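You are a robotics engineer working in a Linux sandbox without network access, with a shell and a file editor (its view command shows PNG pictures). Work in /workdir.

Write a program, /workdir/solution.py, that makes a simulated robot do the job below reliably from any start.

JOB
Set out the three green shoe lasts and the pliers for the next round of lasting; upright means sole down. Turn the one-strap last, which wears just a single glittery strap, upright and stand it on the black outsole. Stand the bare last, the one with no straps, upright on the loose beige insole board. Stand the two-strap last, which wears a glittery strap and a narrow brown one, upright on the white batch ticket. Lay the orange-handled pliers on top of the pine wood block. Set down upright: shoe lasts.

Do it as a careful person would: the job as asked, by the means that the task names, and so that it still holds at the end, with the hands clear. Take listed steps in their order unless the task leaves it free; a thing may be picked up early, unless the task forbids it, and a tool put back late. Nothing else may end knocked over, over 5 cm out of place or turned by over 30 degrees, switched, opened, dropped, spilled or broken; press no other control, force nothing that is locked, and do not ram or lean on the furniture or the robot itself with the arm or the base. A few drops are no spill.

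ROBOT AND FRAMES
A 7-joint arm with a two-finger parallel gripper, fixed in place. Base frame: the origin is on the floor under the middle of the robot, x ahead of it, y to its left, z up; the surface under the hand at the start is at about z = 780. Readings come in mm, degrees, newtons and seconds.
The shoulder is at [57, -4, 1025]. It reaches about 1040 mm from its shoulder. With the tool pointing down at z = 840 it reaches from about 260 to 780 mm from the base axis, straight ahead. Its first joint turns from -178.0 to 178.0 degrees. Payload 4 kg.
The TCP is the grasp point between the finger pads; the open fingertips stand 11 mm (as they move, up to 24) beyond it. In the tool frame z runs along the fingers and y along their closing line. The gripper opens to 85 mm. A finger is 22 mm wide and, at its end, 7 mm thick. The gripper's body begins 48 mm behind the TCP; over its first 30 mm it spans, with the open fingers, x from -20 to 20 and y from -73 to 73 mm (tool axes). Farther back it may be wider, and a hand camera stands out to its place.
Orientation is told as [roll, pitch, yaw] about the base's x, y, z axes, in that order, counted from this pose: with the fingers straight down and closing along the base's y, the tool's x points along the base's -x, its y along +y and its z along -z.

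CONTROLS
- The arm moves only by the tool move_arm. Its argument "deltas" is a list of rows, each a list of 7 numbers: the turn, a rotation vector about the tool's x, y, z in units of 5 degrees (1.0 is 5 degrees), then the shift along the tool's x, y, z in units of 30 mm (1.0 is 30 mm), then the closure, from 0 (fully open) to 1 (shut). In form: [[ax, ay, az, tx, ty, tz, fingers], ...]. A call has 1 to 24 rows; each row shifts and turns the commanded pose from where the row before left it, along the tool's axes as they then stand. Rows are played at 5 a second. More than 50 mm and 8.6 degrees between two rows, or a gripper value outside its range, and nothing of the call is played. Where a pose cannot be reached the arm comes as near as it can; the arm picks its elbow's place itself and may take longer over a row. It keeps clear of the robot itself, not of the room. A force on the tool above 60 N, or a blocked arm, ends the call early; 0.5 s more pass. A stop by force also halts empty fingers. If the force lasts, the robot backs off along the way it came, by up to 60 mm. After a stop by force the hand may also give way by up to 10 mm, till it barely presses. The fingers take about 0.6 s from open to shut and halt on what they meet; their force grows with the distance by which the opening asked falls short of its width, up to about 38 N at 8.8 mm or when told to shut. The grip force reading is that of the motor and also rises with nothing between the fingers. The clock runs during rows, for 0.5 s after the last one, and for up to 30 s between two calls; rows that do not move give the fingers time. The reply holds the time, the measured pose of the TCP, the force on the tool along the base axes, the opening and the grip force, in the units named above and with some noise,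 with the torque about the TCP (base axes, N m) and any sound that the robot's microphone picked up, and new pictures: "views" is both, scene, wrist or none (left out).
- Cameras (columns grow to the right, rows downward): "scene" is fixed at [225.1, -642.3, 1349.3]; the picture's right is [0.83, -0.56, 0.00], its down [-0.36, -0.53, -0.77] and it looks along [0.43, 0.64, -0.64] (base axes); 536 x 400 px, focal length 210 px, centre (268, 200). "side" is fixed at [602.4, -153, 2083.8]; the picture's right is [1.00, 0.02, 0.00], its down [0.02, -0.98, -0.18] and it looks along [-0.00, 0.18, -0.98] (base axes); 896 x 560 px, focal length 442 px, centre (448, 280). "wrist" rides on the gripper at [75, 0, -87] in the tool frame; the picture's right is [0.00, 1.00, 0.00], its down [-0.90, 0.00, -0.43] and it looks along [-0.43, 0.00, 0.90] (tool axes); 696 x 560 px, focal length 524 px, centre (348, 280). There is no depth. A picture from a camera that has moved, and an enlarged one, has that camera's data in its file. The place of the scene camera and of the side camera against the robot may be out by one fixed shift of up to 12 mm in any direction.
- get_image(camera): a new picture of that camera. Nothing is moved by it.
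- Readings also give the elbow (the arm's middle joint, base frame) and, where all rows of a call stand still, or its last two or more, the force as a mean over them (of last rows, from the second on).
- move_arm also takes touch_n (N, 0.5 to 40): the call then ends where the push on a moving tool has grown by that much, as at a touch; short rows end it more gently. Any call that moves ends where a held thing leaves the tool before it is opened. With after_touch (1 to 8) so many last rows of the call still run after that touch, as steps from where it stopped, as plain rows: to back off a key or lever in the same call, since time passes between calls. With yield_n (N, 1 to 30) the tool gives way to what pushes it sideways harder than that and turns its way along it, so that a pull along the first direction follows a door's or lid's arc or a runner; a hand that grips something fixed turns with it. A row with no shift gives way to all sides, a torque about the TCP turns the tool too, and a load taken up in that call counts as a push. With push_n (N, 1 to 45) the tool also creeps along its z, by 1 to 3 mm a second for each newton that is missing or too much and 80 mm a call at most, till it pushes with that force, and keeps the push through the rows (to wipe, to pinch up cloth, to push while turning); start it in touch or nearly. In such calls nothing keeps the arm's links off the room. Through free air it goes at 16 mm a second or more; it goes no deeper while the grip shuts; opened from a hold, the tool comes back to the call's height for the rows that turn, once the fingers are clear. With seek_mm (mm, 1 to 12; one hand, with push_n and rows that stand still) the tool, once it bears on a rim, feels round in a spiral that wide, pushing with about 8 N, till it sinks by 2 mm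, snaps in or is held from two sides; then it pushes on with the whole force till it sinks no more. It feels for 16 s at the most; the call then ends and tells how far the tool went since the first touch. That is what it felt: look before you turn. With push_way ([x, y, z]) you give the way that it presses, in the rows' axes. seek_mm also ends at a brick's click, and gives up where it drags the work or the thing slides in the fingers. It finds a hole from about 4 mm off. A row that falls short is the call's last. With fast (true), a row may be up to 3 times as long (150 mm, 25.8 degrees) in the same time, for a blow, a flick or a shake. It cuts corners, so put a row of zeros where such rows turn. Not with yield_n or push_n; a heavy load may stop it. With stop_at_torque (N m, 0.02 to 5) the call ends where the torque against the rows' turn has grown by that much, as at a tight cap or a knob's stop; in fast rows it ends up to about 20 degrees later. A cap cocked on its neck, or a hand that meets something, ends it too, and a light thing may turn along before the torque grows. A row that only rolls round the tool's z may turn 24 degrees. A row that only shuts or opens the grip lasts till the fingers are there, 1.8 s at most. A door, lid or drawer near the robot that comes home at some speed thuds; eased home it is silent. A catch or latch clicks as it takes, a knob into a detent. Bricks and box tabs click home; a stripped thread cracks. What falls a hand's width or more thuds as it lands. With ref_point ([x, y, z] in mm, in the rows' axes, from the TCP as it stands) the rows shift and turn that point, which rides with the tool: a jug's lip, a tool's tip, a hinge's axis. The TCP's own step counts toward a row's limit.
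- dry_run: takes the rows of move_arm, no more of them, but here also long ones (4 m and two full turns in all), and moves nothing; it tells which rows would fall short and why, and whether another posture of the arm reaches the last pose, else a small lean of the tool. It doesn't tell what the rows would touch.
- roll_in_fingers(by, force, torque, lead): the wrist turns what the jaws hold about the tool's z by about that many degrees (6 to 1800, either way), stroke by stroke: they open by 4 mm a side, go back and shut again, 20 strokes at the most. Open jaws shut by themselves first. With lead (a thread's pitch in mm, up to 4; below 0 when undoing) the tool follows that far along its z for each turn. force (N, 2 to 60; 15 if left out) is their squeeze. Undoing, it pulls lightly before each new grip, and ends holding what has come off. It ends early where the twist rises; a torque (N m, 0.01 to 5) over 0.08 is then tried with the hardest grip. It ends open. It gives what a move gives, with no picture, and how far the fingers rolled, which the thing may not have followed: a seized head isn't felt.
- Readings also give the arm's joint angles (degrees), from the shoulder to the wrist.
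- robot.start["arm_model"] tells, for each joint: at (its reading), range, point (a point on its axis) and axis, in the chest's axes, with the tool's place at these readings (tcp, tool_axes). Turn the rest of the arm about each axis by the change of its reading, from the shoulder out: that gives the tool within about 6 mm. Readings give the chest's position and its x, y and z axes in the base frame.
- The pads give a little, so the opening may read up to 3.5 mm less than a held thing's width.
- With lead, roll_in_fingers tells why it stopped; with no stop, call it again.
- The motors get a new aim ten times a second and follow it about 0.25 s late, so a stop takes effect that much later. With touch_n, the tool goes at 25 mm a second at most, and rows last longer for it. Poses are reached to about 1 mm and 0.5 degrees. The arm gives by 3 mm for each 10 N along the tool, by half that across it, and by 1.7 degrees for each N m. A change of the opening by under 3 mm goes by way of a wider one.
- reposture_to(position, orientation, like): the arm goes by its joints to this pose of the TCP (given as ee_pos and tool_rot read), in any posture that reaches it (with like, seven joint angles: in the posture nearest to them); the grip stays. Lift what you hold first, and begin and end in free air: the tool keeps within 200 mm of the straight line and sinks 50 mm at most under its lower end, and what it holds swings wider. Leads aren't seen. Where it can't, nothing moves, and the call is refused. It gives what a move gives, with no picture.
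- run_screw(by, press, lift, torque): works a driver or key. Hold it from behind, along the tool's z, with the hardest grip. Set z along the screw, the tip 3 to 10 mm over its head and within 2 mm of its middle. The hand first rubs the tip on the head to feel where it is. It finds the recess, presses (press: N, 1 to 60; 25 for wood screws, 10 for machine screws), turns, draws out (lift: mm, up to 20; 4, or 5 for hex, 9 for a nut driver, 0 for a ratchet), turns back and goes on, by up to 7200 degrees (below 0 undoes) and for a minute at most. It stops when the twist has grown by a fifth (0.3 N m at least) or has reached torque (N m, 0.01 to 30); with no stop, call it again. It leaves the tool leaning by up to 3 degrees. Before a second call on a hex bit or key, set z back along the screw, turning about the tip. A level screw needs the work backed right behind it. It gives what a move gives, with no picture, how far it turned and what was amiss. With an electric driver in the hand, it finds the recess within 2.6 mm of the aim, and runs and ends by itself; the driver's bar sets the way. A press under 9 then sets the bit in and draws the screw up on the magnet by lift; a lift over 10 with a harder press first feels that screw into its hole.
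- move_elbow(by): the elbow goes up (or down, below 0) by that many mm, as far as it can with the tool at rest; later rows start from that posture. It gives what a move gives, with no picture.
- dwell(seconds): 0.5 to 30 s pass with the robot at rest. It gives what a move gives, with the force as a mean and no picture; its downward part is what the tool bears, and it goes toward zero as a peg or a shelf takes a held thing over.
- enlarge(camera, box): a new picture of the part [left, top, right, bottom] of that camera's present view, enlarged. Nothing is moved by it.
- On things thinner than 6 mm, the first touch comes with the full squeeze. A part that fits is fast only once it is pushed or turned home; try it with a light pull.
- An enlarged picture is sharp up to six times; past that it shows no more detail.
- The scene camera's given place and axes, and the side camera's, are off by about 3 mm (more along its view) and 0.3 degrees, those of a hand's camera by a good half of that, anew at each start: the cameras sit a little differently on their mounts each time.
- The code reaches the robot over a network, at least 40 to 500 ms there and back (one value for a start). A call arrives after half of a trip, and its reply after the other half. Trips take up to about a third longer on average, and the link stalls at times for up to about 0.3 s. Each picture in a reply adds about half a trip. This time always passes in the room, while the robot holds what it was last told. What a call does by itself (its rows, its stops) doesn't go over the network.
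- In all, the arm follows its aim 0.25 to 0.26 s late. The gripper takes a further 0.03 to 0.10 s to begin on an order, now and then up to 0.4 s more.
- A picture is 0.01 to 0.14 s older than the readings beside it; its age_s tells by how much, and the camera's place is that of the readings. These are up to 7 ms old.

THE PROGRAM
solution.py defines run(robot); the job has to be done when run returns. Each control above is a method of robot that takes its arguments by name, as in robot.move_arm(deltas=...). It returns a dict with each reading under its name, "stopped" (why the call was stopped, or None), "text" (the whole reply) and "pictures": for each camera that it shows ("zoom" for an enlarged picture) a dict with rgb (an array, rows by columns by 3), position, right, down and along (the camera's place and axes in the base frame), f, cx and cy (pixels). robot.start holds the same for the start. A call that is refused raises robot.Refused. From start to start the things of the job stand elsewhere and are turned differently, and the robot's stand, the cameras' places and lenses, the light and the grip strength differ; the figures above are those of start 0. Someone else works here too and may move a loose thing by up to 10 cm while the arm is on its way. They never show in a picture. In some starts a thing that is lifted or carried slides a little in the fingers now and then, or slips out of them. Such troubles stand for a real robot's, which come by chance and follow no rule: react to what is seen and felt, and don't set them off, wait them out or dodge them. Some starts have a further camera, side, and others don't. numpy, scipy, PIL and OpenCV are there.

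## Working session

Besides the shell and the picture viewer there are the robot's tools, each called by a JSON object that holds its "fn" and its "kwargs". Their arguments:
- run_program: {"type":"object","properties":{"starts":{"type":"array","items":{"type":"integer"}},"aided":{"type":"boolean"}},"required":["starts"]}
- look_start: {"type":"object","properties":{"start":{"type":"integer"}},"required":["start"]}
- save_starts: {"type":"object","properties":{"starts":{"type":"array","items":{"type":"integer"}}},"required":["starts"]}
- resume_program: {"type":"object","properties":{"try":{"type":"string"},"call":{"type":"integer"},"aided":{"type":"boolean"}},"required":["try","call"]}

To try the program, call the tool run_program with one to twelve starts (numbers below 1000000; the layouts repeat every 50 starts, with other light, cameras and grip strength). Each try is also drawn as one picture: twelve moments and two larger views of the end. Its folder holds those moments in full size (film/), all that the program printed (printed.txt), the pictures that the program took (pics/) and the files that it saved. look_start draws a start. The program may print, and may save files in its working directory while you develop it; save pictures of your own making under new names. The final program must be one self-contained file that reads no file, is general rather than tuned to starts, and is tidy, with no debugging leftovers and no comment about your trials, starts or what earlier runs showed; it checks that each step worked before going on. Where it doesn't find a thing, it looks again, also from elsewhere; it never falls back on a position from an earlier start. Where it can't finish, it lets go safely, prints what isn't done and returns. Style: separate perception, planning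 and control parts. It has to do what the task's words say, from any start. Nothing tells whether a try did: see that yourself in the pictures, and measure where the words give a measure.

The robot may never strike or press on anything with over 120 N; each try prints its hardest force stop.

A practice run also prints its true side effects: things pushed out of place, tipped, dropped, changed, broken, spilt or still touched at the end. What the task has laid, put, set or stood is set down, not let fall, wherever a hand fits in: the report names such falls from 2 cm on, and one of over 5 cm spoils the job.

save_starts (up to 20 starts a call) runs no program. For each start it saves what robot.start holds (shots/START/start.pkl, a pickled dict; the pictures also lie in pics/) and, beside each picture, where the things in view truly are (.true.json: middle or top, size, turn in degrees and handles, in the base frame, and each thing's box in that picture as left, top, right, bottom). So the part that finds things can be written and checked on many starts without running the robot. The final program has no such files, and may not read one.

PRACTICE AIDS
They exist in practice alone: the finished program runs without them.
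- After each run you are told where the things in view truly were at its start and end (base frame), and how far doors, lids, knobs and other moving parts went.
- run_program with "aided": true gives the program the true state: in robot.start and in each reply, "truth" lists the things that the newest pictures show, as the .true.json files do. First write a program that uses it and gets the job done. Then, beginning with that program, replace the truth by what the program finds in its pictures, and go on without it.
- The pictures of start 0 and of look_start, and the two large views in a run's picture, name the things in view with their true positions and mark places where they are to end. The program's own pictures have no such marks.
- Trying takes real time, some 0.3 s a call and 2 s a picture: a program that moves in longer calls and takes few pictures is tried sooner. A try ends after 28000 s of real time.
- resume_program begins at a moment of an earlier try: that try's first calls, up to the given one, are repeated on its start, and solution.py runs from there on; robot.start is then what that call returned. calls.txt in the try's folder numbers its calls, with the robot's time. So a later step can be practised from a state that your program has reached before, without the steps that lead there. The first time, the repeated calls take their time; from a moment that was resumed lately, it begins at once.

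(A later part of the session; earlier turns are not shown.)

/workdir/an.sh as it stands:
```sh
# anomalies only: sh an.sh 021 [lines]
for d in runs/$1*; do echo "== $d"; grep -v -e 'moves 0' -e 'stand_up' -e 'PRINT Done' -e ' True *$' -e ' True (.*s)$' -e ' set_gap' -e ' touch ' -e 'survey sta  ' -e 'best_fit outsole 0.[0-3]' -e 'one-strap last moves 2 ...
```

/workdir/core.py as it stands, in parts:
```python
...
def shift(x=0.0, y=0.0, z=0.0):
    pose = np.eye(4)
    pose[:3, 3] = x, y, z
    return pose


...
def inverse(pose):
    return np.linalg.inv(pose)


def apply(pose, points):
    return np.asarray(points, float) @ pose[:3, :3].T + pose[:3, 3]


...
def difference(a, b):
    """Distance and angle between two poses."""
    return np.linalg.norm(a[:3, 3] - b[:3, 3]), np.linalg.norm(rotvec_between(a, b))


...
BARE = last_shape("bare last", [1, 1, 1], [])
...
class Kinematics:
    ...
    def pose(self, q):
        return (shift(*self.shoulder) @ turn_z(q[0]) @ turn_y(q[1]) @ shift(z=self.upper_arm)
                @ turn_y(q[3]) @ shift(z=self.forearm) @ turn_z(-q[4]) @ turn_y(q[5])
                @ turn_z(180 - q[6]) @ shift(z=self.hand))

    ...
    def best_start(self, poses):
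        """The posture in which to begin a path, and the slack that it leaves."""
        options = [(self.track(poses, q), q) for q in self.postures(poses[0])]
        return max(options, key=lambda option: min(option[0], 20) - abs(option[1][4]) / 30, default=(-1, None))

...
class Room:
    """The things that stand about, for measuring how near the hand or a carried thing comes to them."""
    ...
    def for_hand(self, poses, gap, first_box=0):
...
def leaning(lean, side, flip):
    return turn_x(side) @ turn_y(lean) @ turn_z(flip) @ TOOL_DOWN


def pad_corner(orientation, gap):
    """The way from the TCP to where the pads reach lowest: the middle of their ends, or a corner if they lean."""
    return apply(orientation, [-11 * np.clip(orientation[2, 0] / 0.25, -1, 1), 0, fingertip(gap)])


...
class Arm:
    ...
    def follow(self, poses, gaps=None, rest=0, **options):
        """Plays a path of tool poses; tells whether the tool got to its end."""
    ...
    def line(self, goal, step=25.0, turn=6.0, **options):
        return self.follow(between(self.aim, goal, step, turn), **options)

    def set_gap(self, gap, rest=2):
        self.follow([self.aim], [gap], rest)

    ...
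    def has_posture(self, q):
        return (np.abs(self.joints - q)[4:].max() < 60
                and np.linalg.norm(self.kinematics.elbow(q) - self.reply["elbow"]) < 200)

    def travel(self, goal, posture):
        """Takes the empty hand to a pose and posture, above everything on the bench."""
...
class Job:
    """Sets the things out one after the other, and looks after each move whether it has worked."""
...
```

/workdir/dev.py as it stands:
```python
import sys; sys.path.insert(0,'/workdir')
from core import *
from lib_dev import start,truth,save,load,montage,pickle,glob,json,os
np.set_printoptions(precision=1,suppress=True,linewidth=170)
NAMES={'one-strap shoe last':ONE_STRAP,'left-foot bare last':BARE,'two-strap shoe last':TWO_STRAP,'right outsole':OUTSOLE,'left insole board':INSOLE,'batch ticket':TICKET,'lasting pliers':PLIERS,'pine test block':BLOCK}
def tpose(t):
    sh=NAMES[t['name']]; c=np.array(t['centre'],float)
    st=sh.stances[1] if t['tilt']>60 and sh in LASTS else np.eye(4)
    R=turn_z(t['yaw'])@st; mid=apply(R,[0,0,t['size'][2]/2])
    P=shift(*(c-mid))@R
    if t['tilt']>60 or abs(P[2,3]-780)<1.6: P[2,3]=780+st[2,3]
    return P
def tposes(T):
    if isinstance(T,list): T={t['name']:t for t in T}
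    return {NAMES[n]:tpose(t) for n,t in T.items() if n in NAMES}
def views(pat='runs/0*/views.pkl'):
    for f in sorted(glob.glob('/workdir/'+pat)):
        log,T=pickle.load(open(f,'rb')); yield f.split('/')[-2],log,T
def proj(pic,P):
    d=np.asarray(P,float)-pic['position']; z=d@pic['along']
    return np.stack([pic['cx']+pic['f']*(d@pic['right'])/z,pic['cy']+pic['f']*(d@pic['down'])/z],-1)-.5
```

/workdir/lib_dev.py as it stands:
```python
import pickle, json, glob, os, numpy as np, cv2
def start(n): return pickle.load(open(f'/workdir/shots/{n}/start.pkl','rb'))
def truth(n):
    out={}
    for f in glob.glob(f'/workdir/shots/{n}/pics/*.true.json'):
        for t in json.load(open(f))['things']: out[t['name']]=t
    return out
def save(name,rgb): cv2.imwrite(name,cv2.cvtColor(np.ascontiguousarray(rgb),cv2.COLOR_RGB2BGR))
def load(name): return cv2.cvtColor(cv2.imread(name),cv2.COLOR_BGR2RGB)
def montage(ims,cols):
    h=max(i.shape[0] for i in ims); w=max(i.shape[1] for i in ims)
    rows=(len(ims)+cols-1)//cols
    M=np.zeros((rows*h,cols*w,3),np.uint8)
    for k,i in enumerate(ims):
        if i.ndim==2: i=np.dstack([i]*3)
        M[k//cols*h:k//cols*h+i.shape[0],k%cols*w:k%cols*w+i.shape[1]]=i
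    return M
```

{"fn": "run_program", "kwargs": {"starts": [1,2,3,4,5,6,7,9,11,13], "aided": true}}

```text
start 1: the program ran to its end; ended at 315 s after 117 calls; force stops 0; side effects: none; picture: runs/022_start1/film.png
truly, at the start (base frame, mm): one-strap shoe last middle [696.0, 424.0, 812.0], turned -116.0 degrees; right outsole middle [471.0, 145.0, 782.0], turned -137.0 degrees; left-foot bare last middle [347.0, 717.0, 830.0], turned 0.0 degrees; left insole board middle [69.0, 538.0, 804.0], turned -137.0 degrees; two-strap shoe last middle [573.0, 537.0, 832.0], turned 45.0 degrees; batch ticket middle [392.0, 294.0, 781.0], turned -120.0 degrees; lasting pliers middle [543.0, 4.0, 787.0], turned -157.0 degrees; pine test block middle [704.0, -30.0, 797.0], turned -143.0 degrees
truly, at the end (base frame, mm): one-strap shoe last middle [472.0, 144.0, 836.0], turned -136.0 degrees; right outsole middle [471.0, 145.0, 782.0], turned -137.0 degrees; left-foot bare last middle [72.0, 537.0, 834.0], turned -137.0 degrees; left insole board middle [69.0, 538.0, 804.0], turned -137.0 degrees; two-strap shoe last middle [400.0, 305.0, 833.0], turned 60.0 degrees; batch ticket middle [396.0, 304.0, 781.0], turned -120.0 degrees; lasting pliers middle [712.0, -27.0, 822.0], turned 38.0 degrees; pine test block middle [704.0, -30.0, 797.0], turned -143.0 degrees; pliers handle middle [701.0, -19.0, 821.0], turned to 0.0 degrees (shut 0.0, open 32.0); air stapler middle [823.0, -176.0, 801.0], turned 144.0 degrees; stapler trigger middle [844.0, -156.0, 800.0], turned to -0.0 degrees (shut 0.0, open 24.0); air coupler middle [758.0, -273.0, 800.0], turned 144.0 degrees; safety foot middle [912.0, -117.0, 796.0], slid to -0.0 (shut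 0.0, open 5.0); magazine cover middle [864.0, -234.0, 799.0], slid to 0.0 (shut 0.0, open 105.0)
truly, parts that move: pliers handle turns from 0 (shut) to 32 (open) degrees: 1.5 at the start, -0 to 1.5 on the way, 0 at the end; stapler trigger turns from 0 (shut) to 24 (open) degrees: -0 at the start, -0 to -0 on the way, -0 at the end; safety foot slides from 0 (shut) to 5 (open) mm: -0 at the start, -0 to -0 on the way, -0 at the end; magazine cover slides from 0 (shut) to 105 (open) mm: 0 at the start, 0 to 0 on the way, 0 at the end; stand pin turns from 0 (shut) to 360 (open) degrees: 0 at the start, 0 to 0 on the way, 0 at the end
Done: the three lasts and the pliers are set out.

start 2: the program ran to its end; ended at 341 s after 127 calls; force stops 0; side effects: none; picture: runs/022_start2/film.png
truly, at the start (base frame, mm): one-strap shoe last middle [731.0, 389.0, 812.0], turned -116.0 degrees; right outsole middle [431.0, 107.0, 782.0], turned 111.0 degrees; left-foot bare last middle [351.0, 602.0, 830.0], turned 117.0 degrees; left insole board middle [184.0, 356.0, 804.0], turned 136.0 degrees; two-strap shoe last middle [517.0, 431.0, 832.0], turned 36.0 degrees; batch ticket middle [584.0, 173.0, 781.0], turned -45.0 degrees; lasting pliers middle [698.0, -26.0, 787.0], turned -102.0 degrees; pine test block middle [892.0, 214.0, 797.0], turned 83.0 degrees
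truly, at the end (base frame, mm): one-strap shoe last middle [431.0, 104.0, 836.0], turned 111.0 degrees; right outsole middle [431.0, 107.0, 782.0], turned 111.0 degrees; left-foot bare last middle [186.0, 357.0, 834.0], turned 136.0 degrees; left insole board middle [183.0, 356.0, 804.0], turned 136.0 degrees; two-strap shoe last middle [592.0, 165.0, 833.0], turned -46.0 degrees; batch ticket middle [584.0, 173.0, 781.0], turned -45.0 degrees; lasting pliers middle [886.0, 207.0, 822.0], turned -142.0 degrees; pine test block middle [892.0, 214.0, 797.0], turned 83.0 degrees; pliers handle middle [897.0, 199.0, 821.0], turned to 0.0 degrees (shut 0.0, open 32.0); air stapler middle [858.0, -211.0, 801.0], turned 144.0 degrees; medium heel band middle [1002.0, 385.0, 804.0]
truly, parts that move: pliers handle turns from 0 (shut) to 32 (open) degrees: 1.5 at the start, -0 to 1.5 on the way, 0 at the end; magazine cover slides from 0 (shut) to 105 (open) mm: 0 at the start, 0 to 0 on the way, 0 at the end
Done: the three lasts and the pliers are set out.

start 3: the program ran to its end; ended at 732 s after 322 calls; force stops 0; side effects: none; picture: runs/022_start3/film.png
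truly, at the start (base frame, mm): one-strap shoe last middle [731.0, 389.0, 812.0], turned -116.0 degrees; right outsole middle [420.0, 101.0, 782.0], turned 146.0 degrees; left-foot bare last middle [245.0, 791.0, 830.0], turned 113.0 degrees; left insole board middle [159.0, 423.0, 804.0], turned 25.0 degrees; two-strap shoe last middle [542.0, 438.0, 832.0], turned 42.0 degrees; batch ticket middle [465.0, 235.0, 781.0], turned -48.0 degrees; lasting pliers middle [615.0, -128.0, 787.0], turned 135.0 degrees; pine test block middle [678.0, 36.0, 797.0], turned -69.0 degrees; pliers handle middle [607.0, -140.0, 786.0], turned to 1.5 degrees (shut 0.0, open 32.0)
truly, at the end (base frame, mm): one-strap shoe last middle [420.0, 102.0, 836.0], turned 146.0 degrees; right outsole middle [420.0, 101.0, 782.0], turned 146.0 degrees; left-foot bare last middle [265.0, 789.0, 830.0], turned 132.0 degrees; left insole board middle [159.0, 423.0, 804.0], turned 25.0 degrees; two-strap shoe last middle [474.0, 229.0, 833.0], turned -48.0 degrees; batch ticket middle [467.0, 235.0, 781.0], turned -48.0 degrees; lasting pliers middle [676.0, 44.0, 822.0], turned 110.0 degrees; pine test block middle [678.0, 36.0, 797.0], turned -69.0 degrees; pliers handle middle [665.0, 37.0, 821.0], turned to 0.0 degrees (shut 0.0, open 32.0)
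truly, parts that move: pliers handle turns from 0 (shut) to 32 (open) degrees: 1.5 at the start, -0 to 1.5 on the way, 0 at the end; stapler trigger turns from 0 (shut) to 24 (open) degrees: -0 at the start, -0 to -0 on the way, -0 at the end; magazine cover slides from 0 (shut) to 105 (open) mm: 0 at the start, 0 to 0 on the way, 0 at the end; safety foot slides from 0 (shut) to 5 (open) mm: -0 at the start, -0 to -0 on the way, -0 at the end; staple carton flap turns from 0 (shut) to 88 (open) degrees: 86 at the start, 86 to 86 on the way, 86 at the end
Not done: the bare last on the insole board, as it would not stay there.

start 4: the program ran to its end; ended at 1862 s after 720 calls; force stops 0; side effects: none; picture: runs/022_start4/film.png
truly, at the start (base frame, mm): one-strap shoe last middle [842.0, 7.0, 812.0], turned -161.0 degrees; right outsole middle [396.0, 18.0, 782.0], turned -90.0 degrees; left-foot bare last middle [723.0, 403.0, 830.0], turned 73.0 degrees; left insole board middle [484.0, 645.0, 804.0], turned 9.0 degrees; two-strap shoe last middle [743.0, 176.0, 832.0], turned -3.0 degrees; batch ticket middle [527.0, 112.0, 781.0], turned 174.0 degrees; lasting pliers middle [542.0, -146.0, 787.0], turned 112.0 degrees; pine test block middle [865.0, -266.0, 797.0], turned 61.0 degrees; pliers handle middle [530.0, -155.0, 786.0], turned to 1.5 degrees (shut 0.0, open 32.0); air stapler middle [507.0, -506.0, 801.0], turned 99.0 degrees; stapler trigger middle [536.0, -507.0, 800.0], turned to -0.0 degrees (shut 0.0, open 24.0); air coupler middle [392.0, -529.0, 800.0], turned 99.0 degrees; safety foot middle [612.0, -528.0, 796.0], slid to -0.0 (shut 0.0, open 5.0); magazine cover middle [495.0, -577.0, 799.0], slid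 to 0.0 (shut 0.0, open 105.0); staple carton middle [505.0, -619.0, 791.0], turned -147.0 degrees
truly, at the end (base frame, mm): one-strap shoe last middle [396.0, 21.0, 836.0], turned -90.0 degrees; right outsole middle [396.0, 18.0, 782.0], turned -90.0 degrees; left-foot bare last middle [482.0, 648.0, 834.0], turned 15.0 degrees; left insole board middle [485.0, 647.0, 804.0], turned 15.0 degrees; two-strap shoe last middle [537.0, 105.0, 833.0], turned -21.0 degrees; batch ticket middle [533.0, 110.0, 781.0], turned 174.0 degrees; lasting pliers middle [856.0, -268.0, 822.0], turned -165.0 degrees; pine test block middle [865.0, -266.0, 797.0], turned 61.0 degrees; pliers handle middle [863.0, -279.0, 821.0], turned to -0.0 degrees (shut 0.0, open 32.0); air stapler middle [507.0, -506.0, 801.0], turned 99.0 degrees; safety foot middle [612.0, -528.0, 796.0], slid to -0.0 (shut 0.0, open 5.0); stapler trigger middle [536.0, -507.0, 800.0], turned to -0.0 degrees (shut 0.0, open 24.0); medium heel band middle [1030.0, -187.0, 804.0]
truly, parts that move: pliers handle turns from 0 (shut) to 32 (open) degrees: 1.5 at the start, -0 to 1.5 on the way, -0 at the end; stapler trigger turns from 0 (shut) to 24 (open) degrees: -0 at the start, -0 to -0 on the way, -0 at the end; safety foot slides from 0 (shut) to 5 (open) mm: -0 at the start, -0 to -0 on the way, -0 at the end; magazine cover slides from 0 (shut) to 105 (open) mm: 0 at the start, 0 to 0 on the way, 0 at the end; power switch turns from 0 (shut) to 90 (open) degrees: 90 at the start, 90 to 90 on the way, 90 at the end
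Done: the three lasts and the pliers are set out.

start 5: the program ran to its end; ended at 369 s after 123 calls; force stops 0; side effects: none; picture: runs/022_start5/film.png
truly, at the start (base frame, mm): one-strap shoe last middle [792.0, -243.0, 812.0], turned -161.0 degrees; right outsole middle [346.0, -232.0, 782.0], turned -90.0 degrees; left-foot bare last middle [714.0, 169.0, 830.0], turned 123.0 degrees; left insole board middle [422.0, 331.0, 804.0], turned -71.0 degrees; two-strap shoe last middle [742.0, -72.0, 832.0], turned 3.0 degrees; batch ticket middle [471.0, -260.0, 781.0], turned 61.0 degrees; lasting pliers middle [444.0, -480.0, 787.0], turned -137.0 degrees; pine test block middle [621.0, -445.0, 797.0], turned 48.0 degrees
truly, at the end (base frame, mm): one-strap shoe last middle [348.0, -233.0, 836.0], turned -90.0 degrees; right outsole middle [346.0, -232.0, 782.0], turned -90.0 degrees; left-foot bare last middle [427.0, 329.0, 835.0], turned -72.0 degrees; left insole board middle [423.0, 331.0, 804.0], turned -72.0 degrees; two-strap shoe last middle [479.0, -260.0, 833.0], turned 61.0 degrees; batch ticket middle [472.0, -260.0, 781.0], turned 62.0 degrees; lasting pliers middle [617.0, -452.0, 822.0], turned -148.0 degrees; pine test block middle [621.0, -445.0, 797.0], turned 48.0 degrees; pliers handle middle [627.0, -461.0, 821.0], turned to -0.0 degrees (shut 0.0, open 32.0); air stapler middle [457.0, -756.0, 801.0], turned 99.0 degrees
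truly, parts that move: pliers handle turns from 0 (shut) to 32 (open) degrees: 1.5 at the start, -0 to 1.5 on the way, -0 at the end; stapler trigger turns from 0 (shut) to 24 (open) degrees: -0 at the start, -0 to -0 on the way, -0 at the end; safety foot slides from 0 (shut) to 5 (open) mm: -0 at the start, -0 to -0 on the way, -0 at the end; magazine cover slides from 0 (shut) to 105 (open) mm: 0 at the start, 0 to 0 on the way, 0 at the end; staple carton flap turns from 0 (shut) to 88 (open) degrees: 86 at the start, 86 to 86 on the way, 86 at the end
Done: the three lasts and the pliers are set out.

start 6: the program ran to its end; ended at 290 s after 116 calls; force stops 0; side effects: none; picture: runs/022_start6/film.png
truly, at the start (base frame, mm): one-strap shoe last middle [742.0, -293.0, 812.0], turned -161.0 degrees; right outsole middle [313.0, -272.0, 782.0], turned -81.0 degrees; left-foot bare last middle [652.0, 320.0, 830.0], turned 100.0 degrees; left insole board middle [401.0, 184.0, 804.0], turned 42.0 degrees; two-strap shoe last middle [668.0, -17.0, 832.0], turned 66.0 degrees; batch ticket middle [459.0, -308.0, 781.0], turned 36.0 degrees; lasting pliers middle [350.0, -578.0, 787.0], turned 22.0 degrees; pine test block middle [679.0, -492.0, 797.0], turned -114.0 degrees; pliers handle middle [341.0, -567.0, 786.0], turned to 1.5 degrees (shut 0.0, open 32.0)
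truly, at the end (base frame, mm): one-strap shoe last middle [307.0, -266.0, 836.0], turned -81.0 degrees; right outsole middle [313.0, -272.0, 782.0], turned -81.0 degrees; left-foot bare last middle [400.0, 181.0, 834.0], turned 41.0 degrees; left insole board middle [401.0, 184.0, 804.0], turned 42.0 degrees; two-strap shoe last middle [464.0, -297.0, 833.0], turned 51.0 degrees; batch ticket middle [461.0, -305.0, 781.0], turned 36.0 degrees; lasting pliers middle [674.0, -482.0, 822.0], turned 98.0 degrees; pine test block middle [679.0, -492.0, 797.0], turned -114.0 degrees; pliers handle middle [662.0, -487.0, 821.0], turned to 0.0 degrees (shut 0.0, open 32.0)
truly, parts that move: pliers handle turns from 0 (shut) to 32 (open) degrees: 1.5 at the start, -0 to 1.5 on the way, 0 at the end; stapler trigger turns from 0 (shut) to 24 (open) degrees: -0 at the start, -0 to -0 on the way, -0 at the end; magazine cover slides from 0 (shut) to 105 (open) mm: 0 at the start, 0 to 0 on the way, 0 at the end; safety foot slides from 0 (shut) to 5 (open) mm: -0 at the start, -0 to -0 on the way, -0 at the end; staple carton flap turns from 0 (shut) to 88 (open) degrees: 86 at the start, 86 to 86 on the way, 86 at the end
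Done: the three lasts and the pliers are set out.

start 7: the program ran to its end; ended at 351 s after 136 calls; force stops 0; side effects: none; picture: runs/022_start7/film.png
truly, at the start (base frame, mm): one-strap shoe last middle [731.0, 389.0, 812.0], turned -116.0 degrees; right outsole middle [400.0, 143.0, 782.0], turned 173.0 degrees; left-foot bare last middle [531.0, 761.0, 830.0], turned 30.0 degrees; left insole board middle [85.0, 581.0, 804.0], turned -147.0 degrees; two-strap shoe last middle [615.0, 560.0, 832.0], turned 63.0 degrees; batch ticket middle [584.0, 173.0, 781.0], turned -45.0 degrees; lasting pliers middle [651.0, -57.0, 787.0], turned -63.0 degrees; pine test block middle [829.0, 169.0, 797.0], turned -121.0 degrees
truly, at the end (base frame, mm): one-strap shoe last middle [401.0, 145.0, 836.0], turned 174.0 degrees; right outsole middle [400.0, 143.0, 782.0], turned 173.0 degrees; left-foot bare last middle [86.0, 585.0, 834.0], turned -147.0 degrees; left insole board middle [85.0, 581.0, 804.0], turned -147.0 degrees; two-strap shoe last middle [593.0, 163.0, 833.0], turned -46.0 degrees; batch ticket middle [584.0, 173.0, 781.0], turned -45.0 degrees; lasting pliers middle [824.0, 162.0, 822.0], turned -119.0 degrees; pine test block middle [829.0, 169.0, 797.0], turned -121.0 degrees; pliers handle middle [837.0, 159.0, 821.0], turned to 0.1 degrees (shut 0.0, open 32.0); air stapler middle [858.0, -211.0, 801.0], turned 144.0 degrees
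truly, parts that move: pliers handle turns from 0 (shut) to 32 (open) degrees: 1.5 at the start, -0 to 1.5 on the way, 0.1 at the end; stapler trigger turns from 0 (shut) to 24 (open) degrees: -0 at the start, -0 to -0 on the way, -0 at the end; safety foot slides from 0 (shut) to 5 (open) mm: -0 at the start, -0 to -0 on the way, -0 at the end; magazine cover slides from 0 (shut) to 105 (open) mm: 0 at the start, 0 to 0 on the way, 0 at the end; stand pin turns from 0 (shut) to 360 (open) degrees: 0 at the start, 0 to 0 on the way, 0 at the end
Done: the three lasts and the pliers are set out.

start 9: the program ran to its end; ended at 358 s after 120 calls; force stops 0; side effects: none; picture: runs/022_start9/film.png
truly, at the start (base frame, mm): one-strap shoe last middle [766.0, 353.0, 812.0], turned -116.0 degrees; right outsole middle [444.0, 46.0, 782.0], turned -45.0 degrees; left-foot bare last middle [318.0, 537.0, 830.0], turned 135.0 degrees; left insole board middle [191.0, 358.0, 804.0], turned -91.0 degrees; two-strap shoe last middle [563.0, 406.0, 832.0], turned 34.0 degrees; batch ticket middle [464.0, 204.0, 781.0], turned -36.0 degrees; lasting pliers middle [729.0, -10.0, 787.0], turned 128.0 degrees; pine test block middle [834.0, 117.0, 797.0], turned -79.0 degrees
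truly, at the end (base frame, mm): one-strap shoe last middle [443.0, 46.0, 836.0], turned -44.0 degrees; right outsole middle [444.0, 46.0, 782.0], turned -45.0 degrees; left-foot bare last middle [193.0, 356.0, 835.0], turned -92.0 degrees; left insole board middle [191.0, 358.0, 804.0], turned -91.0 degrees; two-strap shoe last middle [473.0, 196.0, 833.0], turned -36.0 degrees; batch ticket middle [466.0, 204.0, 781.0], turned -36.0 degrees; lasting pliers middle [826.0, 121.0, 822.0], turned 145.0 degrees; pine test block middle [834.0, 117.0, 797.0], turned -79.0 degrees; pliers handle middle [822.0, 108.0, 821.0], turned to 0.0 degrees (shut 0.0, open 32.0)
truly, parts that move: pliers handle turns from 0 (shut) to 32 (open) degrees: 1.5 at the start, -0 to 1.5 on the way, 0 at the end; stapler trigger turns from 0 (shut) to 24 (open) degrees: -0 at the start, -0 to -0 on the way, -0 at the end; safety foot slides from 0 (shut) to 5 (open) mm: -0 at the start, -0 to -0 on the way, -0 at the end; magazine cover slides from 0 (shut) to 105 (open) mm: 0 at the start, 0 to 0 on the way, 0 at the end; staple carton flap turns from 0 (shut) to 88 (open) degrees: 86 at the start, 86 to 86 on the way, 86 at the end
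Done: the three lasts and the pliers are set out.

start 11: the program ran to its end; ended at 1210 s after 493 calls; force stops 0; side effects: none; picture: runs/022_start11/film.png
truly, at the start (base frame, mm): one-strap shoe last middle [731.0, 389.0, 812.0], turned -116.0 degrees; right outsole middle [370.0, 199.0, 782.0], turned 124.0 degrees; left-foot bare last middle [396.0, 586.0, 830.0], turned -141.0 degrees; left insole board middle [127.0, 515.0, 804.0], turned 159.0 degrees; two-strap shoe last middle [452.0, 475.0, 832.0], turned 43.0 degrees; batch ticket middle [551.0, 116.0, 781.0], turned 61.0 degrees; lasting pliers middle [621.0, -106.0, 787.0], turned 129.0 degrees; pine test block middle [888.0, 169.0, 797.0], turned -30.0 degrees; pliers handle middle [612.0, -118.0, 786.0], turned to 1.5 degrees (shut 0.0, open 32.0)
truly, at the end (base frame, mm): one-strap shoe last middle [370.0, 197.0, 836.0], turned 124.0 degrees; right outsole middle [370.0, 199.0, 782.0], turned 124.0 degrees; left-foot bare last middle [125.0, 510.0, 834.0], turned 156.0 degrees; left insole board middle [116.0, 506.0, 804.0], turned 151.0 degrees; two-strap shoe last middle [452.0, 475.0, 832.0], turned 43.0 degrees; batch ticket middle [551.0, 116.0, 781.0], turned 61.0 degrees; lasting pliers middle [880.0, 173.0, 822.0], turned 165.0 degrees; pine test block middle [888.0, 169.0, 797.0], turned -30.0 degrees; pliers handle middle [880.0, 160.0, 821.0], turned to 0.0 degrees (shut 0.0, open 32.0); air stapler middle [858.0, -211.0, 801.0], turned 144.0 degrees; stapler trigger middle [879.0, -191.0, 800.0], turned to -0.0 degrees (shut 0.0, open 24.0); safety foot middle [948.0, -152.0, 796.0], slid to -0.0 (shut 0.0, open 5.0); magazine cover middle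 [900.0, -270.0, 799.0], slid to 0.0 (shut 0.0, open 105.0); air coupler middle [793.0, -308.0, 800.0], turned 144.0 degrees; staple carton middle [936.0, -292.0, 791.0], turned -102.0 degrees
truly, parts that move: pliers handle turns from 0 (shut) to 32 (open) degrees: 1.5 at the start, -0 to 1.5 on the way, 0 at the end; safety foot slides from 0 (shut) to 5 (open) mm: -0 at the start, -0 to -0 on the way, -0 at the end; stapler trigger turns from 0 (shut) to 24 (open) degrees: -0 at the start, -0 to -0 on the way, -0 at the end; magazine cover slides from 0 (shut) to 105 (open) mm: 0 at the start, 0 to 0 on the way, 0 at the end; staple carton flap turns from 0 (shut) to 88 (open) degrees: 86 at the start, 86 to 86 on the way, 86 at the end
Not done: the two-strap last on the batch ticket, as it would not stay there.

start 13: the program ran to its end; ended at 387 s after 126 calls; force stops 0; side effects: none; picture: runs/022_start13/film.png
truly, at the start (base frame, mm): one-strap shoe last middle [601.0, -590.0, 812.0], turned 154.0 degrees; right outsole middle [379.0, -231.0, 782.0], turned 1.0 degrees; left-foot bare last middle [811.0, -224.0, 830.0], turned 54.0 degrees; left insole board middle [637.0, -107.0, 804.0], turned -151.0 degrees; two-strap shoe last middle [650.0, -401.0, 832.0], turned -48.0 degrees; batch ticket middle [385.0, -443.0, 781.0], turned -135.0 degrees; lasting pliers middle [130.0, -504.0, 787.0], turned 48.0 degrees; pine test block middle [292.0, -787.0, 797.0], turned -46.0 degrees
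truly, at the end (base frame, mm): one-strap shoe last middle [375.0, -232.0, 836.0], turned 1.0 degrees; right outsole middle [379.0, -231.0, 782.0], turned 1.0 degrees; left-foot bare last middle [635.0, -104.0, 834.0], turned -151.0 degrees; left insole board middle [636.0, -108.0, 804.0], turned -151.0 degrees; two-strap shoe last middle [377.0, -452.0, 833.0], turned -135.0 degrees; batch ticket middle [385.0, -443.0, 781.0], turned -135.0 degrees; lasting pliers middle [312.0, -793.0, 822.0], turned 89.0 degrees; pine test block middle [292.0, -787.0, 797.0], turned -46.0 degrees; pliers handle middle [299.0, -796.0, 821.0], turned to -0.0 degrees (shut 0.0, open 32.0); air stapler middle [1.0, -717.0, 801.0], turned 54.0 degrees; stapler trigger middle [21.0, -738.0, 800.0], turned to -0.0 degrees (shut 0.0, open 24.0); safety foot middle [60.0, -806.0, 796.0], slid to -0.0 (shut 0.0, open 5.0); magazine cover middle [-58.0, -758.0, 799.0], slid to 0.0 (shut 0.0, open 105.0); air coupler middle [-96.0, -651.0, 800.0], turned 54.0 degrees
truly, parts that move: pliers handle turns from 0 (shut) to 32 (open) degrees: 1.5 at the start, -0 to 1.5 on the way, -0 at the end; stapler trigger turns from 0 (shut) to 24 (open) degrees: -0 at the start, -0 to -0 on the way, -0 at the end; magazine cover slides from 0 (shut) to 105 (open) mm: 0 at the start, 0 to 0 on the way, 0 at the end; safety foot slides from 0 (shut) to 5 (open) mm: -0 at the start, -0 to -0 on the way, -0 at the end; staple carton flap turns from 0 (shut) to 88 (open) degrees: 86 at the start, 86 to 86 on the way, 86 at the end
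Done: the three lasts and the pliers are set out.
```

```bash
cd /workdir; sh an.sh 022 20
```

```text
== runs/022_start1
 79 222   TRUE batch ticket [392, 294, 781] -120.0 -> [397, 304, 781] -120.0 0
117 315 END one [0 1 4] y1 t0; bar [-2  3  4] y0 t0; two [-3  3  0] y180 t0; pli [-8  2 35] y-179 t0;
== runs/022_start11
 59 189   stop: the held thing left the tool [381, 601, 891] [0, -0, 0] 0.1
 64 198 best_fit bare last 0.97 seen 0.98 [382 587 780] y-138 t0 d18 
 73 222   TRUE left insole board [127, 515, 804] 159.0 -> [117, 510, 804] 151.0 0
 73 222   stop: the held thing left the tool [174, 531, 892] [-1, 0, 10] 5.2
 78 230 best_fit bare last 0.92 seen 1.00 [168 536 780] y150 t0 d15 
 78 230 locate bare last [168 536 780] y150 t0 err [ 1.6  5.3 -5. ] 0 
 84 248 reach_in False 
 86 251 locate bare last [168 536 780] y150 t0 err [ 2.2  5.6 -5. ] 0 
 92 267 reach_in False 
 94 270 locate bare last [168 535 780] y149 t0 err [ 1.5  5.8 -5. ] 1 
100 284 reach_in False 
102 287 locate bare last [169 535 780] y150 t0 err [ 1.2  5.9 -5. ] 0 
108 302 reach_in False 
110 305 locate bare last [168 535 780] y149 t0 err [ 2.2  6.  -5. ] 1 
116 320 reach_in False 
118 323 locate bare last [168 535 780] y149 t0 err [ 1.8  5.8 -5. ] 1 
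124 338 reach_in False 
126 341 locate bare last [168 535 780] y150 t0 err [ 2.   5.9 -5. ] 0 
132 355 reach_in False 
134 358 locate bare last [168 535 780] y150 t0 err [ 1.6  5.7 -5. ] 0 
== runs/022_start13
126 386 END one [-4 -1  4] y0 t0; bar [-1 -4  4] y0 t0; two [12  1  0] y0 t0; pli [18 10 35] y135 t0;
== runs/022_start2
 18  68 survey bar err [-3.8 -4.8  0. ] 0; one err [ 2.3 -0.8  4] 0; sta ; pin err [-3.8 -4.3  0. ] 1; ins err [-4.1 -4.3  0. ] 0; out err [-5.5 -1.1 
 53 162 locate bare last [355 600 780] y118 t0 err [-3.9 -3.3  0. ] 1 
118 319 set_out pliers moves 2 (7s)
127 341 END one [-3  1  4] y0 t0; bar [-1 -3  4] y0 t0; two [11  0  0] y-1 t0; pli [-8  5 35] y135 t0;
== runs/022_start3
 57 163   stop: the held thing left the tool [255, 780, 885] [0, 5, 12] 0.0
 62 172 best_fit bare last 0.96 seen 1.00 [249 790 780] y115 t0 d8 
 70 190 reach_in False 
 79 211   stop: the held thing left the tool [258, 780, 885] [1, 5, 9] 0.0
 84 219 best_fit bare last 0.95 seen 1.00 [250 789 780] y118 t0 d9 
 92 238 reach_in False 
101 260   stop: the held thing left the tool [254, 757, 925] [-0, 0, -0] 0.1
106 267 best_fit bare last 0.95 seen 1.00 [252 781 780] y125 t0 d9 
113 285   stop: the held thing left the tool [263, 765, 905] [0, 0, 0] 0.1
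125 310   stop: the held thing left the tool [265, 767, 905] [-0, -0, 0] 0.0
137 336   stop: the held thing left the tool [266, 770, 885] [-0, 3, 9] 0.1
150 362 reach_in False 
160 382 reach_in False 
170 404 reach_in False 
189 446 set_out two moves 2 (6s)
220 520   stop: the held thing left the tool [268, 763, 908] [-0, 1, 1] 0.1
232 545   stop: the held thing left the tool [274, 764, 895] [1, 0, 1] 0.0
244 570   stop: the held thing left the tool [271, 770, 890] [-2, 3, 6] 0.0
257 596 reach_in False 
267 616 reach_in False 
== runs/022_start4
 24  94 survey sta ; pli err [-7.8  2.9  0. ] 0 (55s)
 70 216   TRUE left insole board [484, 645, 804] 9.0 -> [482, 645, 804] 15.0 0
 70 216   stop: the held thing left the tool [555, 577, 939] [-2, 1, -0] 0.0
 75 226 best_fit bare last 0.94 seen 1.00 [553 527 780] y5 t0 d62 
 83 251 reach_in False 
 93 276 reach_in False 
103 302 reach_in False 
113 328 reach_in False 
123 354 reach_in False 
133 380 reach_in False 
143 405 reach_in False 
153 431 reach_in False 
163 458 reach_in False 
174 484 reach_in False 
184 509 reach_in False 
186 514 best_fit batch ticket 0.42 seen 0.99 [526 110 780] y174 t0 d1 
194 534 reach_in False 
204 558 reach_in False 
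206 563 best_fit batch ticket 0.27 seen 0.98 [527 109 780] y174 t0 d1 
214 582 reach_in False 
== runs/022_start5
 18  72 survey bar err [-3.9 -4.9  0. ] 1; two err [ 6.6 -2.3  0. ] 0; one err [-4.8 -1.2  2] 0; sta ; pin err [ 0.6 -7.5  0. ] 0 (60s)
 49 174 locate one [351 -237 780] y-90 t0 err [ 4.   3.9 -4] 0 
 56 196 approach bare last l20 s0 H False
 79 251 set_out bare last moves 2 (9s)
 81 256 locate two [747 -72 780] y3 t0 err [ 5.1 -1.   0. ] 0 
 96 292 best_fit two 0.85 seen 1.00 [483 -261 780] y61 t0 d9 
116 347 locate one [351 -236 780] y-90 t0 err [ 3.8  3.6 -4] 0 
123 368 END one [1 2 4] y0 t0; bar [3 3 5] y0 t0; two [ 3 -6  0] y-1 t0; pli [-8 -2 35] y164 t0;
== runs/022_start6
 16  28 survey sta ; ins err [-5.5 -1.8  0. ] 0; pli err [-5.6 -0.8  0. ] 3 (63s)
 19  66 locate one [721 -246 822] y-160 t103 err [ 5.   0.7 -0] 1 
 49 138 locate one [302 -268 780] y-80 t0 err [ 2.  -4.7 -4] 1 
 81 210   TRUE batch ticket [459, -308, 781] 36.0 -> [461, -305, 781] 36.0 0
 88 222 locate pliers [344 -577 780] y22 t0 err [-4.8  2.7  0. ] 0 
109 271 locate one [301 -268 780] y-80 t0 err [ 1.5 -5.5 -4] 1 
116 289 END one [-7 -5  4] y0 t0; bar [-3 -2  4] y-1 t0; two [7 5 0] y15 t0; pli [-7 -9 35] y-148 t0;
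== runs/022_start7
 15  28 survey two err [ 5. -3.  0.] 0; sta ; pin err [-2.7  4.9  0. ] 179 (48s)
 54 162   reposture
 59 174   stop: the arm was blocked [494, 727, 876] [-0, 0, -5] 41.7
 68 193 best_fit bare last 0.93 seen 1.00 [529 723 780] y32 t0 d13 
 84 235   OUT OF REACH [136, 605, 917] [68, 76, -36, 7, 4, 118, 132]
 86 237   OUT OF REACH [136, 602, 930] [67, 74, -36, 10, 4, 117, 131]
 89 241 set_out bare last moves 2 (11s)
136 350 END one [-1 -2  4] y1 t0; bar [-3 -3  4] y0 t0; two [13 -1  0] y-1 t0; pli [ 9 -1 35] y2 t0;
== runs/022_start9
 17  65 survey sta ; pli err [-4.8  1.6  0. ] 3 (60s)
120 357 END one [-1 -1  4] y1 t0; bar [2 2 5] y-1 t0; two [10 -2  0] y0 t0; pli [-5 -7 35] y-136 t0;
```

```bash
cd /workdir && f(){ grep -v best_fit runs/022_start$1/log.txt | sed -e 's/stopped in row//; s/; the commanded pose is now the measured one//; s/-strap last//g' | awk -v a=$2 -v b=$3 '$1>=a && $1<=b' | cut -c1-130; echo; }; f 3 45 102; f 3 160 189; f 11 50 84; f 11 160 200;  f 4 56 83;f 4 180 196; f 7 50 89; f 2 85 118
```

```text
 48 139 set_out one moves 2 ====== (9s)
 54 155 approach bare last l-25 s0 T True
 56 162 set_gap 54 F24 
 57 163   stop:  5: the held thing left the tool [255.9, 780.6, 885.9] [0.3, 5.1, 12.6] 0.0
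 66 181 approach bare last l-25 s0 T True
 67 186   touch [258.6, 765.8, 840.5] [0.1, -0.1, 1.1] 84.8 None
 70 190 reach_in False 
 76 202 approach bare last l-25 s0 T True
 78 210 set_gap 56 F24 
 79 211   stop:  5: the held thing left the tool [258.6, 780.3, 885.7] [1.5, 5.2, 9.6] 0.0
 88 229 approach bare last l-25 s0 T True
 89 234   touch [259.4, 766.7, 840.6] [-0.9, 0.3, 0.2] 85.2 None
 92 238 reach_in False 
 98 250 approach bare last l-25 s0 T True
100 258 set_gap 55 F24 
101 260   stop:  6: the held thing left the tool [254.3, 757.7, 925.3] [-0.5, 0.5, -0.1] 0.1

160 382 reach_in False 
166 394 approach two l12 s0 T True
167 400   touch [531.4, 418.6, 826.2] [0.0, 0.2, 1.4] 84.8 None
170 404 reach_in False 
176 417 approach two l12 s0 T True
178 424 set_gap 65 F25 
183 434   touch [459.7, 245.2, 835.9] [-1.0, -0.2, -4.2] 64.7 [([474.0, 229.0, 833.0], 1)]
189 446 set_out two moves 2 ====== (6s)

 50 164 set_out one moves 2 ====== (5s)
 56 179 approach bare last l20 s0 T True
 58 186 set_gap 65 F22 
 59 189   stop:  6: the held thing left the tool [381.7, 601.7, 891.9] [0.2, -0.9, 0.6] 0.1
 68 209 approach bare last l20 s0 T True
 70 217 set_gap 67 F23 
 73 222   TRUE left insole board [127.0, 515.0, 804.0] 159.0 -> [117.0, 510.0, 804.0] 151.0 0
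 73 222   stop:  3: the held thing left the tool [174.5, 531.1, 892.2] [-1.9, 0.7, 10.2] 5.2
 78 230 locate bare last [168 536 780] y150 t0 err [ 1.6  5.3 -5. ] 0 
 80 238 approach bare last l20 s0 T True
 84 248 reach_in False 

160 418 reach_in False 
166 432 approach two l20 s0 T True
167 437   OUT OF REACH [447.3, 469.1, 901.9] [49.0, 73.5, -3.6, 7.9, 1.0, 118.6, -7.6]
168 438   OUT OF REACH [448.1, 469.2, 906.1] [48.9, 72.9, -3.8, 8.4, 0.9, 118.4, -7.5]
170 440 reach_in False 
176 455 approach two l20 s0 T True
177 459   OUT OF REACH [446.5, 473.2, 901.3] [49.4, 73.8, -4.2, 7.2, 1.6, 118.6, -8.0]
178 460   OUT OF REACH [447.3, 472.9, 907.2] [49.1, 71.7, -4.4, 10.7, 1.6, 116.4, -8.2]
180 463 reach_in False 
186 478 approach two l20 s0 T True
187 482   OUT OF REACH [448.0, 467.6, 901.9] [48.8, 73.5, -4.5, 8.1, 1.6, 118.6, -7.7]
188 483   OUT OF REACH [449.2, 467.6, 906.2] [48.6, 72.0, -4.5, 10.3, 1.7, 117.1, -7.7]
190 486 reach_in False 
196 500 approach two l20 s0 T True
197 504   OUT OF REACH [445.3, 472.5, 901.0] [49.2, 73.8, -4.7, 7.4, 1.7, 118.6, -7.7]
198 505   OUT OF REACH [445.7, 472.3, 906.4] [49.0, 71.7, -4.8, 11.0, 1.8, 116.4, -7.7]
200 508 reach_in False 

 59 185 set_out one moves 2 ====== (7s)
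 65 201 approach bare last l-25 s0 T True
 67 209 set_gap 54 F27 
 70 216   TRUE left insole board [484.0, 645.0, 804.0] 9.0 -> [482.0, 645.0, 804.0] 15.0 0
 70 216   stop:  5: the held thing left the tool [555.3, 577.8, 939.3] [-2.9, 1.8, -0.5] 0.0
 79 241 approach bare last l-15 s0 T True
 83 251 reach_in False 

180 499 approach two l-15 s0 T True
184 509 reach_in False 
190 524 approach two l-15 s0 T True
194 534 reach_in False 

 54 162   reposture
 56 164 approach bare last l-45 s14 T True
 58 172 set_gap 47 F37 
 59 174   stop:  6: the arm was blocked [494.6, 727.6, 876.7] [-0.3, 0.0, -5.7] 41.7
 60 176   touch [494.8, 728.0, 876.0] [-0.2, -1.0, -3.9] 41.7 [([521.0, 732.0, 837.0], 13)]
 73 209 approach bare last l-35 s7 T True
 75 216 set_gap 51 F36 
 82 230   touch [106.2, 592.8, 871.8] [-0.7, 0.6, -3.0] 46.2 [([87.0, 584.0, 838.0], 7)]
 84 235   OUT OF REACH [136.9, 605.0, 917.9] [68.4, 76.7, -36.2, 7.5, 4.9, 118.6, 132.4]
 86 237   OUT OF REACH [136.1, 602.7, 930.2] [67.7, 74.7, -36.4, 10.2, 4.7, 117.6, 131.9]
 89 241 set_out bare last moves 2 ====== (11s)

 86 241 set_out two moves 1 ====== 
 92 254 approach pliers l24 s-1 H True
 95 266 set_gap 44 F30 
105 284 approach pliers l24 s-1 H True
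108 295 set_gap 39 F32 
113 309   touch [897.9, 212.2, 841.2] [0.7, 0.3, -0.3] 38.7 [([886.0, 207.0, 822.0], 1)]
118 319 set_out pliers moves 2 ====== (7s)
```

```bash
cd /workdir && cat > exp_last.py <<'E'
import core
from dev import *
def run(robot):
    job=core.Job(robot); arm=job.arm; K=arm.kinematics; out=open('log.txt','w')
    def log(*a): print(*a,file=out,flush=True)
    def tr():
        for cam in ('wrist','scene'):
            o=robot.get_image(camera=cam); t=[t for t in o['truth'] if t['name']=='left-foot bare last']
            if t: return t[0]
    t=tr(); P=tpose(t); home=P.copy(); itself=Room({BARE:np.eye(4)})
    for lean,x,low in TRIALS:
        t=tr() or t; P=tpose(t); P[2,3]=780
        if t['tilt']>20: log('fell'); return
        best=None; w=np.interp(low,[28,62],[69,47])
        for flip in (180,0):
            turn=leaning(lean,0,flip); g=shift(*([x,0,low]-pad_corner(turn,w)))@turn; tool=P@g
            hover=tool@shift(z=-45)
            s,q=K.best_start([hover,tool,shift(z=25)@tool])
            if s>6 and itself.for_hand([g],w,8)>2 and best is None: best=s,q,tool,hover,g
        if best is None: continue
        s,q,tool,hover,g=best
        arm.closure=0
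        if difference(arm.aim,hover)[1]>35 or not arm.has_posture(q): arm.line(shift(z=40)@arm.aim); arm.travel(shift(z=40)@hover,q)
        arm.line(hover,rest=2)
        touched=not arm.line(tool,8,touch_n=4,rest=1); short=(inverse(tool)@arm.pose)[2,3]
        if touched: arm.line(arm.aim@shift(z=-1.5),rest=1)
        tool=arm.aim; g=inverse(P)@tool
        arm.set_gap(0,rest=3); g1=arm.gap; dz=arm.pose[2,3]-tool[2,3]; fz=arm.force[2]; F=arm.reply['finger_force']
        ok=arm.line(shift(z=25)@tool,6,rest=1)
        g2=arm.gap
        if ok: ok=arm.follow([shift(15,0,25)@tool,shift(-15,0,25)@tool]*10+[shift(0,0,25)@tool],rest=3)
        t=tr() or t
        log('l%d x%d z%d'%(lean,x,low),'c%d'%itself.for_hand([g],w,6),'short %.0f'%short if touched else '','ok' if ok else 'LOST','gap %.1f %.1f %.1f'%(g1,g2,arm.gap),'F%d dz %.1f fz %.0f'%(F,dz,fz),'tilt',t['tilt'],'d',(apply(inverse(P),t['centre'])-[0,0,75]).round())
        back=home@g
        if ok: arm.line(shift(z=25)@back); arm.line(back,5,touch_n=5)
        arm.set_gap(85); arm.line(arm.aim@shift(z=-45))
TRIALS=[(l,x,z) for l,zs in ((40,(12,20,28)),(30,(15,22,29)),(20,(24,33)),(10,(25,36)),(-12,(32,)),(-25,(38,)),(-38,(44,))) for z in zs for x in ((-17,-25) if l>0 else (-12,-20,-28,-36))]
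E
cat > solution.py <<'E'
import sys; sys.path.insert(0,'/workdir')
from exp_last import run
E
sed -n '76,84p' runs/022_start4/calls.txt | cut -c1-200
```

```text
76 234.4 s move_arm
77 234.7 s get_image
78 241.4 s move_arm
79 241.7 s get_image
80 247.1 s move_arm
81 248.7 s move_arm
82 250.0 s move_arm
83 251.4 s move_arm
84 256.8 s move_arm
```

{"fn": "run_program", "kwargs": {"starts": [3,11], "aided": true}}

```text
start 3: the program ran to its end; ended at 159 s after 117 calls; force stops 0; side effects: none; picture: runs/023_start3/film.png
truly, at the start (base frame, mm): one-strap shoe last middle [731.0, 389.0, 812.0], turned -116.0 degrees; right outsole middle [420.0, 101.0, 782.0], turned 146.0 degrees; left-foot bare last middle [245.0, 791.0, 830.0], turned 113.0 degrees; left insole board middle [159.0, 423.0, 804.0], turned 25.0 degrees; two-strap shoe last middle [542.0, 438.0, 832.0], turned 42.0 degrees; batch ticket middle [465.0, 235.0, 781.0], turned -48.0 degrees; lasting pliers middle [615.0, -128.0, 787.0], turned 135.0 degrees; pine test block middle [678.0, 36.0, 797.0], turned -69.0 degrees; pliers handle middle [607.0, -140.0, 786.0], turned to 1.5 degrees (shut 0.0, open 32.0)
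truly, at the end (base frame, mm): one-strap shoe last middle [731.0, 389.0, 812.0], turned -116.0 degrees; right outsole middle [420.0, 101.0, 782.0], turned 146.0 degrees; left-foot bare last middle [247.0, 789.0, 830.0], turned 113.0 degrees; left insole board middle [159.0, 423.0, 804.0], turned 25.0 degrees; two-strap shoe last middle [542.0, 438.0, 832.0], turned 42.0 degrees; batch ticket middle [465.0, 235.0, 781.0], turned -48.0 degrees; lasting pliers middle [615.0, -128.0, 787.0], turned 135.0 degrees; pine test block middle [678.0, 36.0, 797.0], turned -69.0 degrees; instep strap middle [523.0, 891.0, 781.0]; instep strap middle [473.0, 969.0, 781.0]; curled ankle strap middle [449.0, 1093.0, 786.0]
truly, parts that move: pliers handle turns from 0 (shut) to 32 (open) degrees: 1.5 at the start, 1.5 to 1.5 on the way, 1.5 at the end

start 11: the program ran to its end; ended at 415 s after 244 calls; force stops 0; side effects: none; picture: runs/023_start11/film.png
truly, at the start (base frame, mm): one-strap shoe last middle [731.0, 389.0, 812.0], turned -116.0 degrees; right outsole middle [370.0, 199.0, 782.0], turned 124.0 degrees; left-foot bare last middle [396.0, 586.0, 830.0], turned -141.0 degrees; left insole board middle [127.0, 515.0, 804.0], turned 159.0 degrees; two-strap shoe last middle [452.0, 475.0, 832.0], turned 43.0 degrees; batch ticket middle [551.0, 116.0, 781.0], turned 61.0 degrees; lasting pliers middle [621.0, -106.0, 787.0], turned 129.0 degrees; pine test block middle [888.0, 169.0, 797.0], turned -30.0 degrees; pliers handle middle [612.0, -118.0, 786.0], turned to 1.5 degrees (shut 0.0, open 32.0)
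truly, at the end (base frame, mm): one-strap shoe last middle [731.0, 389.0, 812.0], turned -116.0 degrees; right outsole middle [370.0, 199.0, 782.0], turned 124.0 degrees; left-foot bare last middle [400.0, 590.0, 830.0], turned -141.0 degrees; left insole board middle [127.0, 515.0, 804.0], turned 159.0 degrees; two-strap shoe last middle [452.0, 475.0, 832.0], turned 43.0 degrees; batch ticket middle [551.0, 116.0, 781.0], turned 61.0 degrees; lasting pliers middle [621.0, -106.0, 787.0], turned 129.0 degrees; pine test block middle [888.0, 169.0, 797.0], turned -30.0 degrees; instep strap middle [523.0, 891.0, 781.0]; wide heel band middle [815.0, 636.0, 798.0]
truly, parts that move: pliers handle turns from 0 (shut) to 32 (open) degrees: 1.5 at the start, 1.5 to 1.5 on the way, 1.5 at the end
```

```bash
cd /workdir && cat runs/023_start3/log.txt; echo; cat runs/023_start11/log.txt
```

```text
l-25 x-12 z38 c-2  LOST gap 62.7 0.0 0.0 F24 dz 1.7 fz 2 tilt 0 d [ -1.   2. -25.]
l-25 x-20 z38 c0 short -7 ok gap 59.9 59.6 59.6 F24 dz 0.0 fz 0 tilt 5 d [ 0.  3. -4.]
l-25 x-28 z38 c0 short -3 ok gap 59.9 59.9 59.9 F24 dz -0.3 fz 0 tilt 3 d [ 1. -0. -3.]
l-25 x-36 z38 c-2  ok gap 60.5 60.2 60.2 F25 dz 2.6 fz 3 tilt 2 d [ 0.  0. -3.]
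l-38 x-12 z44 c0 short -4 LOST gap 56.5 0.1 0.1 F24 dz -0.7 fz 0 tilt 0 d [ -0.   2. -25.]
l-38 x-20 z44 c0 short -4 LOST gap 55.8 39.0 0.2 F24 dz 0.0 fz 1 tilt 0 d [ -2.   3. -25.]
l-38 x-28 z44 c0 short -3 ok gap 55.5 46.7 35.4 F24 dz 0.5 fz 1 tilt 0 d [  1.   3. -25.]
l-38 x-36 z44 c0 short -3 ok gap 56.2 56.2 56.2 F25 dz 0.2 fz -0 tilt 3 d [ 1. -0. -4.]

l40 x-17 z12 c7  ok gap 73.2 73.2 73.2 F23 dz -0.1 fz 0 tilt 7 d [-3. -0.  1.]
l40 x-25 z12 c1  ok gap 71.3 71.3 69.4 F22 dz 1.6 fz 1 tilt 3 d [ 0. -4. -6.]
l40 x-17 z20 c12  ok gap 71.5 71.5 70.7 F23 dz 0.6 fz 1 tilt 1 d [ 4.  2. -4.]
l40 x-25 z20 c7  ok gap 70.2 70.2 70.2 F22 dz -0.3 fz 0 tilt 0 d [1. 1. 1.]
l40 x-17 z28 c18  ok gap 69.4 69.4 69.4 F22 dz 0.3 fz -0 tilt 0 d [ 2. -0.  1.]
l40 x-25 z28 c13  ok gap 67.8 67.8 67.0 F22 dz 0.4 fz -0 tilt 22 d [  5.  -0. -14.]
l30 x-17 z15 c3  ok gap 72.3 72.3 71.5 F22 dz -0.2 fz -1 tilt 3 d [ 3.  0. -3.]
l30 x-25 z15 c0 short 0 ok gap 69.3 69.3 69.3 F22 dz -0.5 fz 0 tilt 1 d [-2.  0.  0.]
l30 x-17 z22 c7  ok gap 71.8 71.8 71.8 F23 dz -0.1 fz 1 tilt 0 d [-2. -2. -1.]
l30 x-25 z22 c3  ok gap 67.9 67.9 67.0 F22 dz 1.0 fz 1 tilt 10 d [ 7. -2. -8.]
l30 x-17 z29 c14  ok gap 68.2 68.2 68.2 F22 dz 1.2 fz 1 tilt 0 d [-1.  1. -1.]
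l30 x-25 z29 c9  ok gap 66.1 65.1 62.7 F23 dz 2.8 fz 1 tilt 17 d [  6.  -0. -17.]
l20 x-17 z24 c4  LOST gap 69.9 69.9 57.6 F22 dz 1.2 fz -1 tilt 0 d [  1.   7. -25.]
l20 x-25 z24 c0  ok gap 68.9 68.9 68.9 F22 dz -0.1 fz 2 tilt 0 d [-1. -3. -1.]
l20 x-17 z33 c11  ok gap 66.7 66.7 66.7 F22 dz -0.0 fz 2 tilt 0 d [ 0. -3. -2.]
l20 x-25 z33 c6  ok gap 65.0 64.9 64.9 F22 dz 0.3 fz 2 tilt 18 d [ 2. -2. -8.]
l10 x-17 z25 c-1  ok gap 71.3 71.3 70.7 F22 dz 0.5 fz 1 tilt 13 d [-8. -0. -1.]
l10 x-25 z25 c0 short -5 ok gap 67.7 65.5 65.5 F23 dz 0.0 fz 1 tilt 3 d [ 2.  1. -7.]
l10 x-17 z36 c7  ok gap 63.6 47.2 45.3 F22 dz 3.1 fz 2 tilt 0 d [  1.  -1. -25.]
l10 x-25 z36 c5  ok gap 64.8 64.3 64.3 F23 dz -1.1 fz 0 tilt 11 d [ 3. -1. -5.]
```

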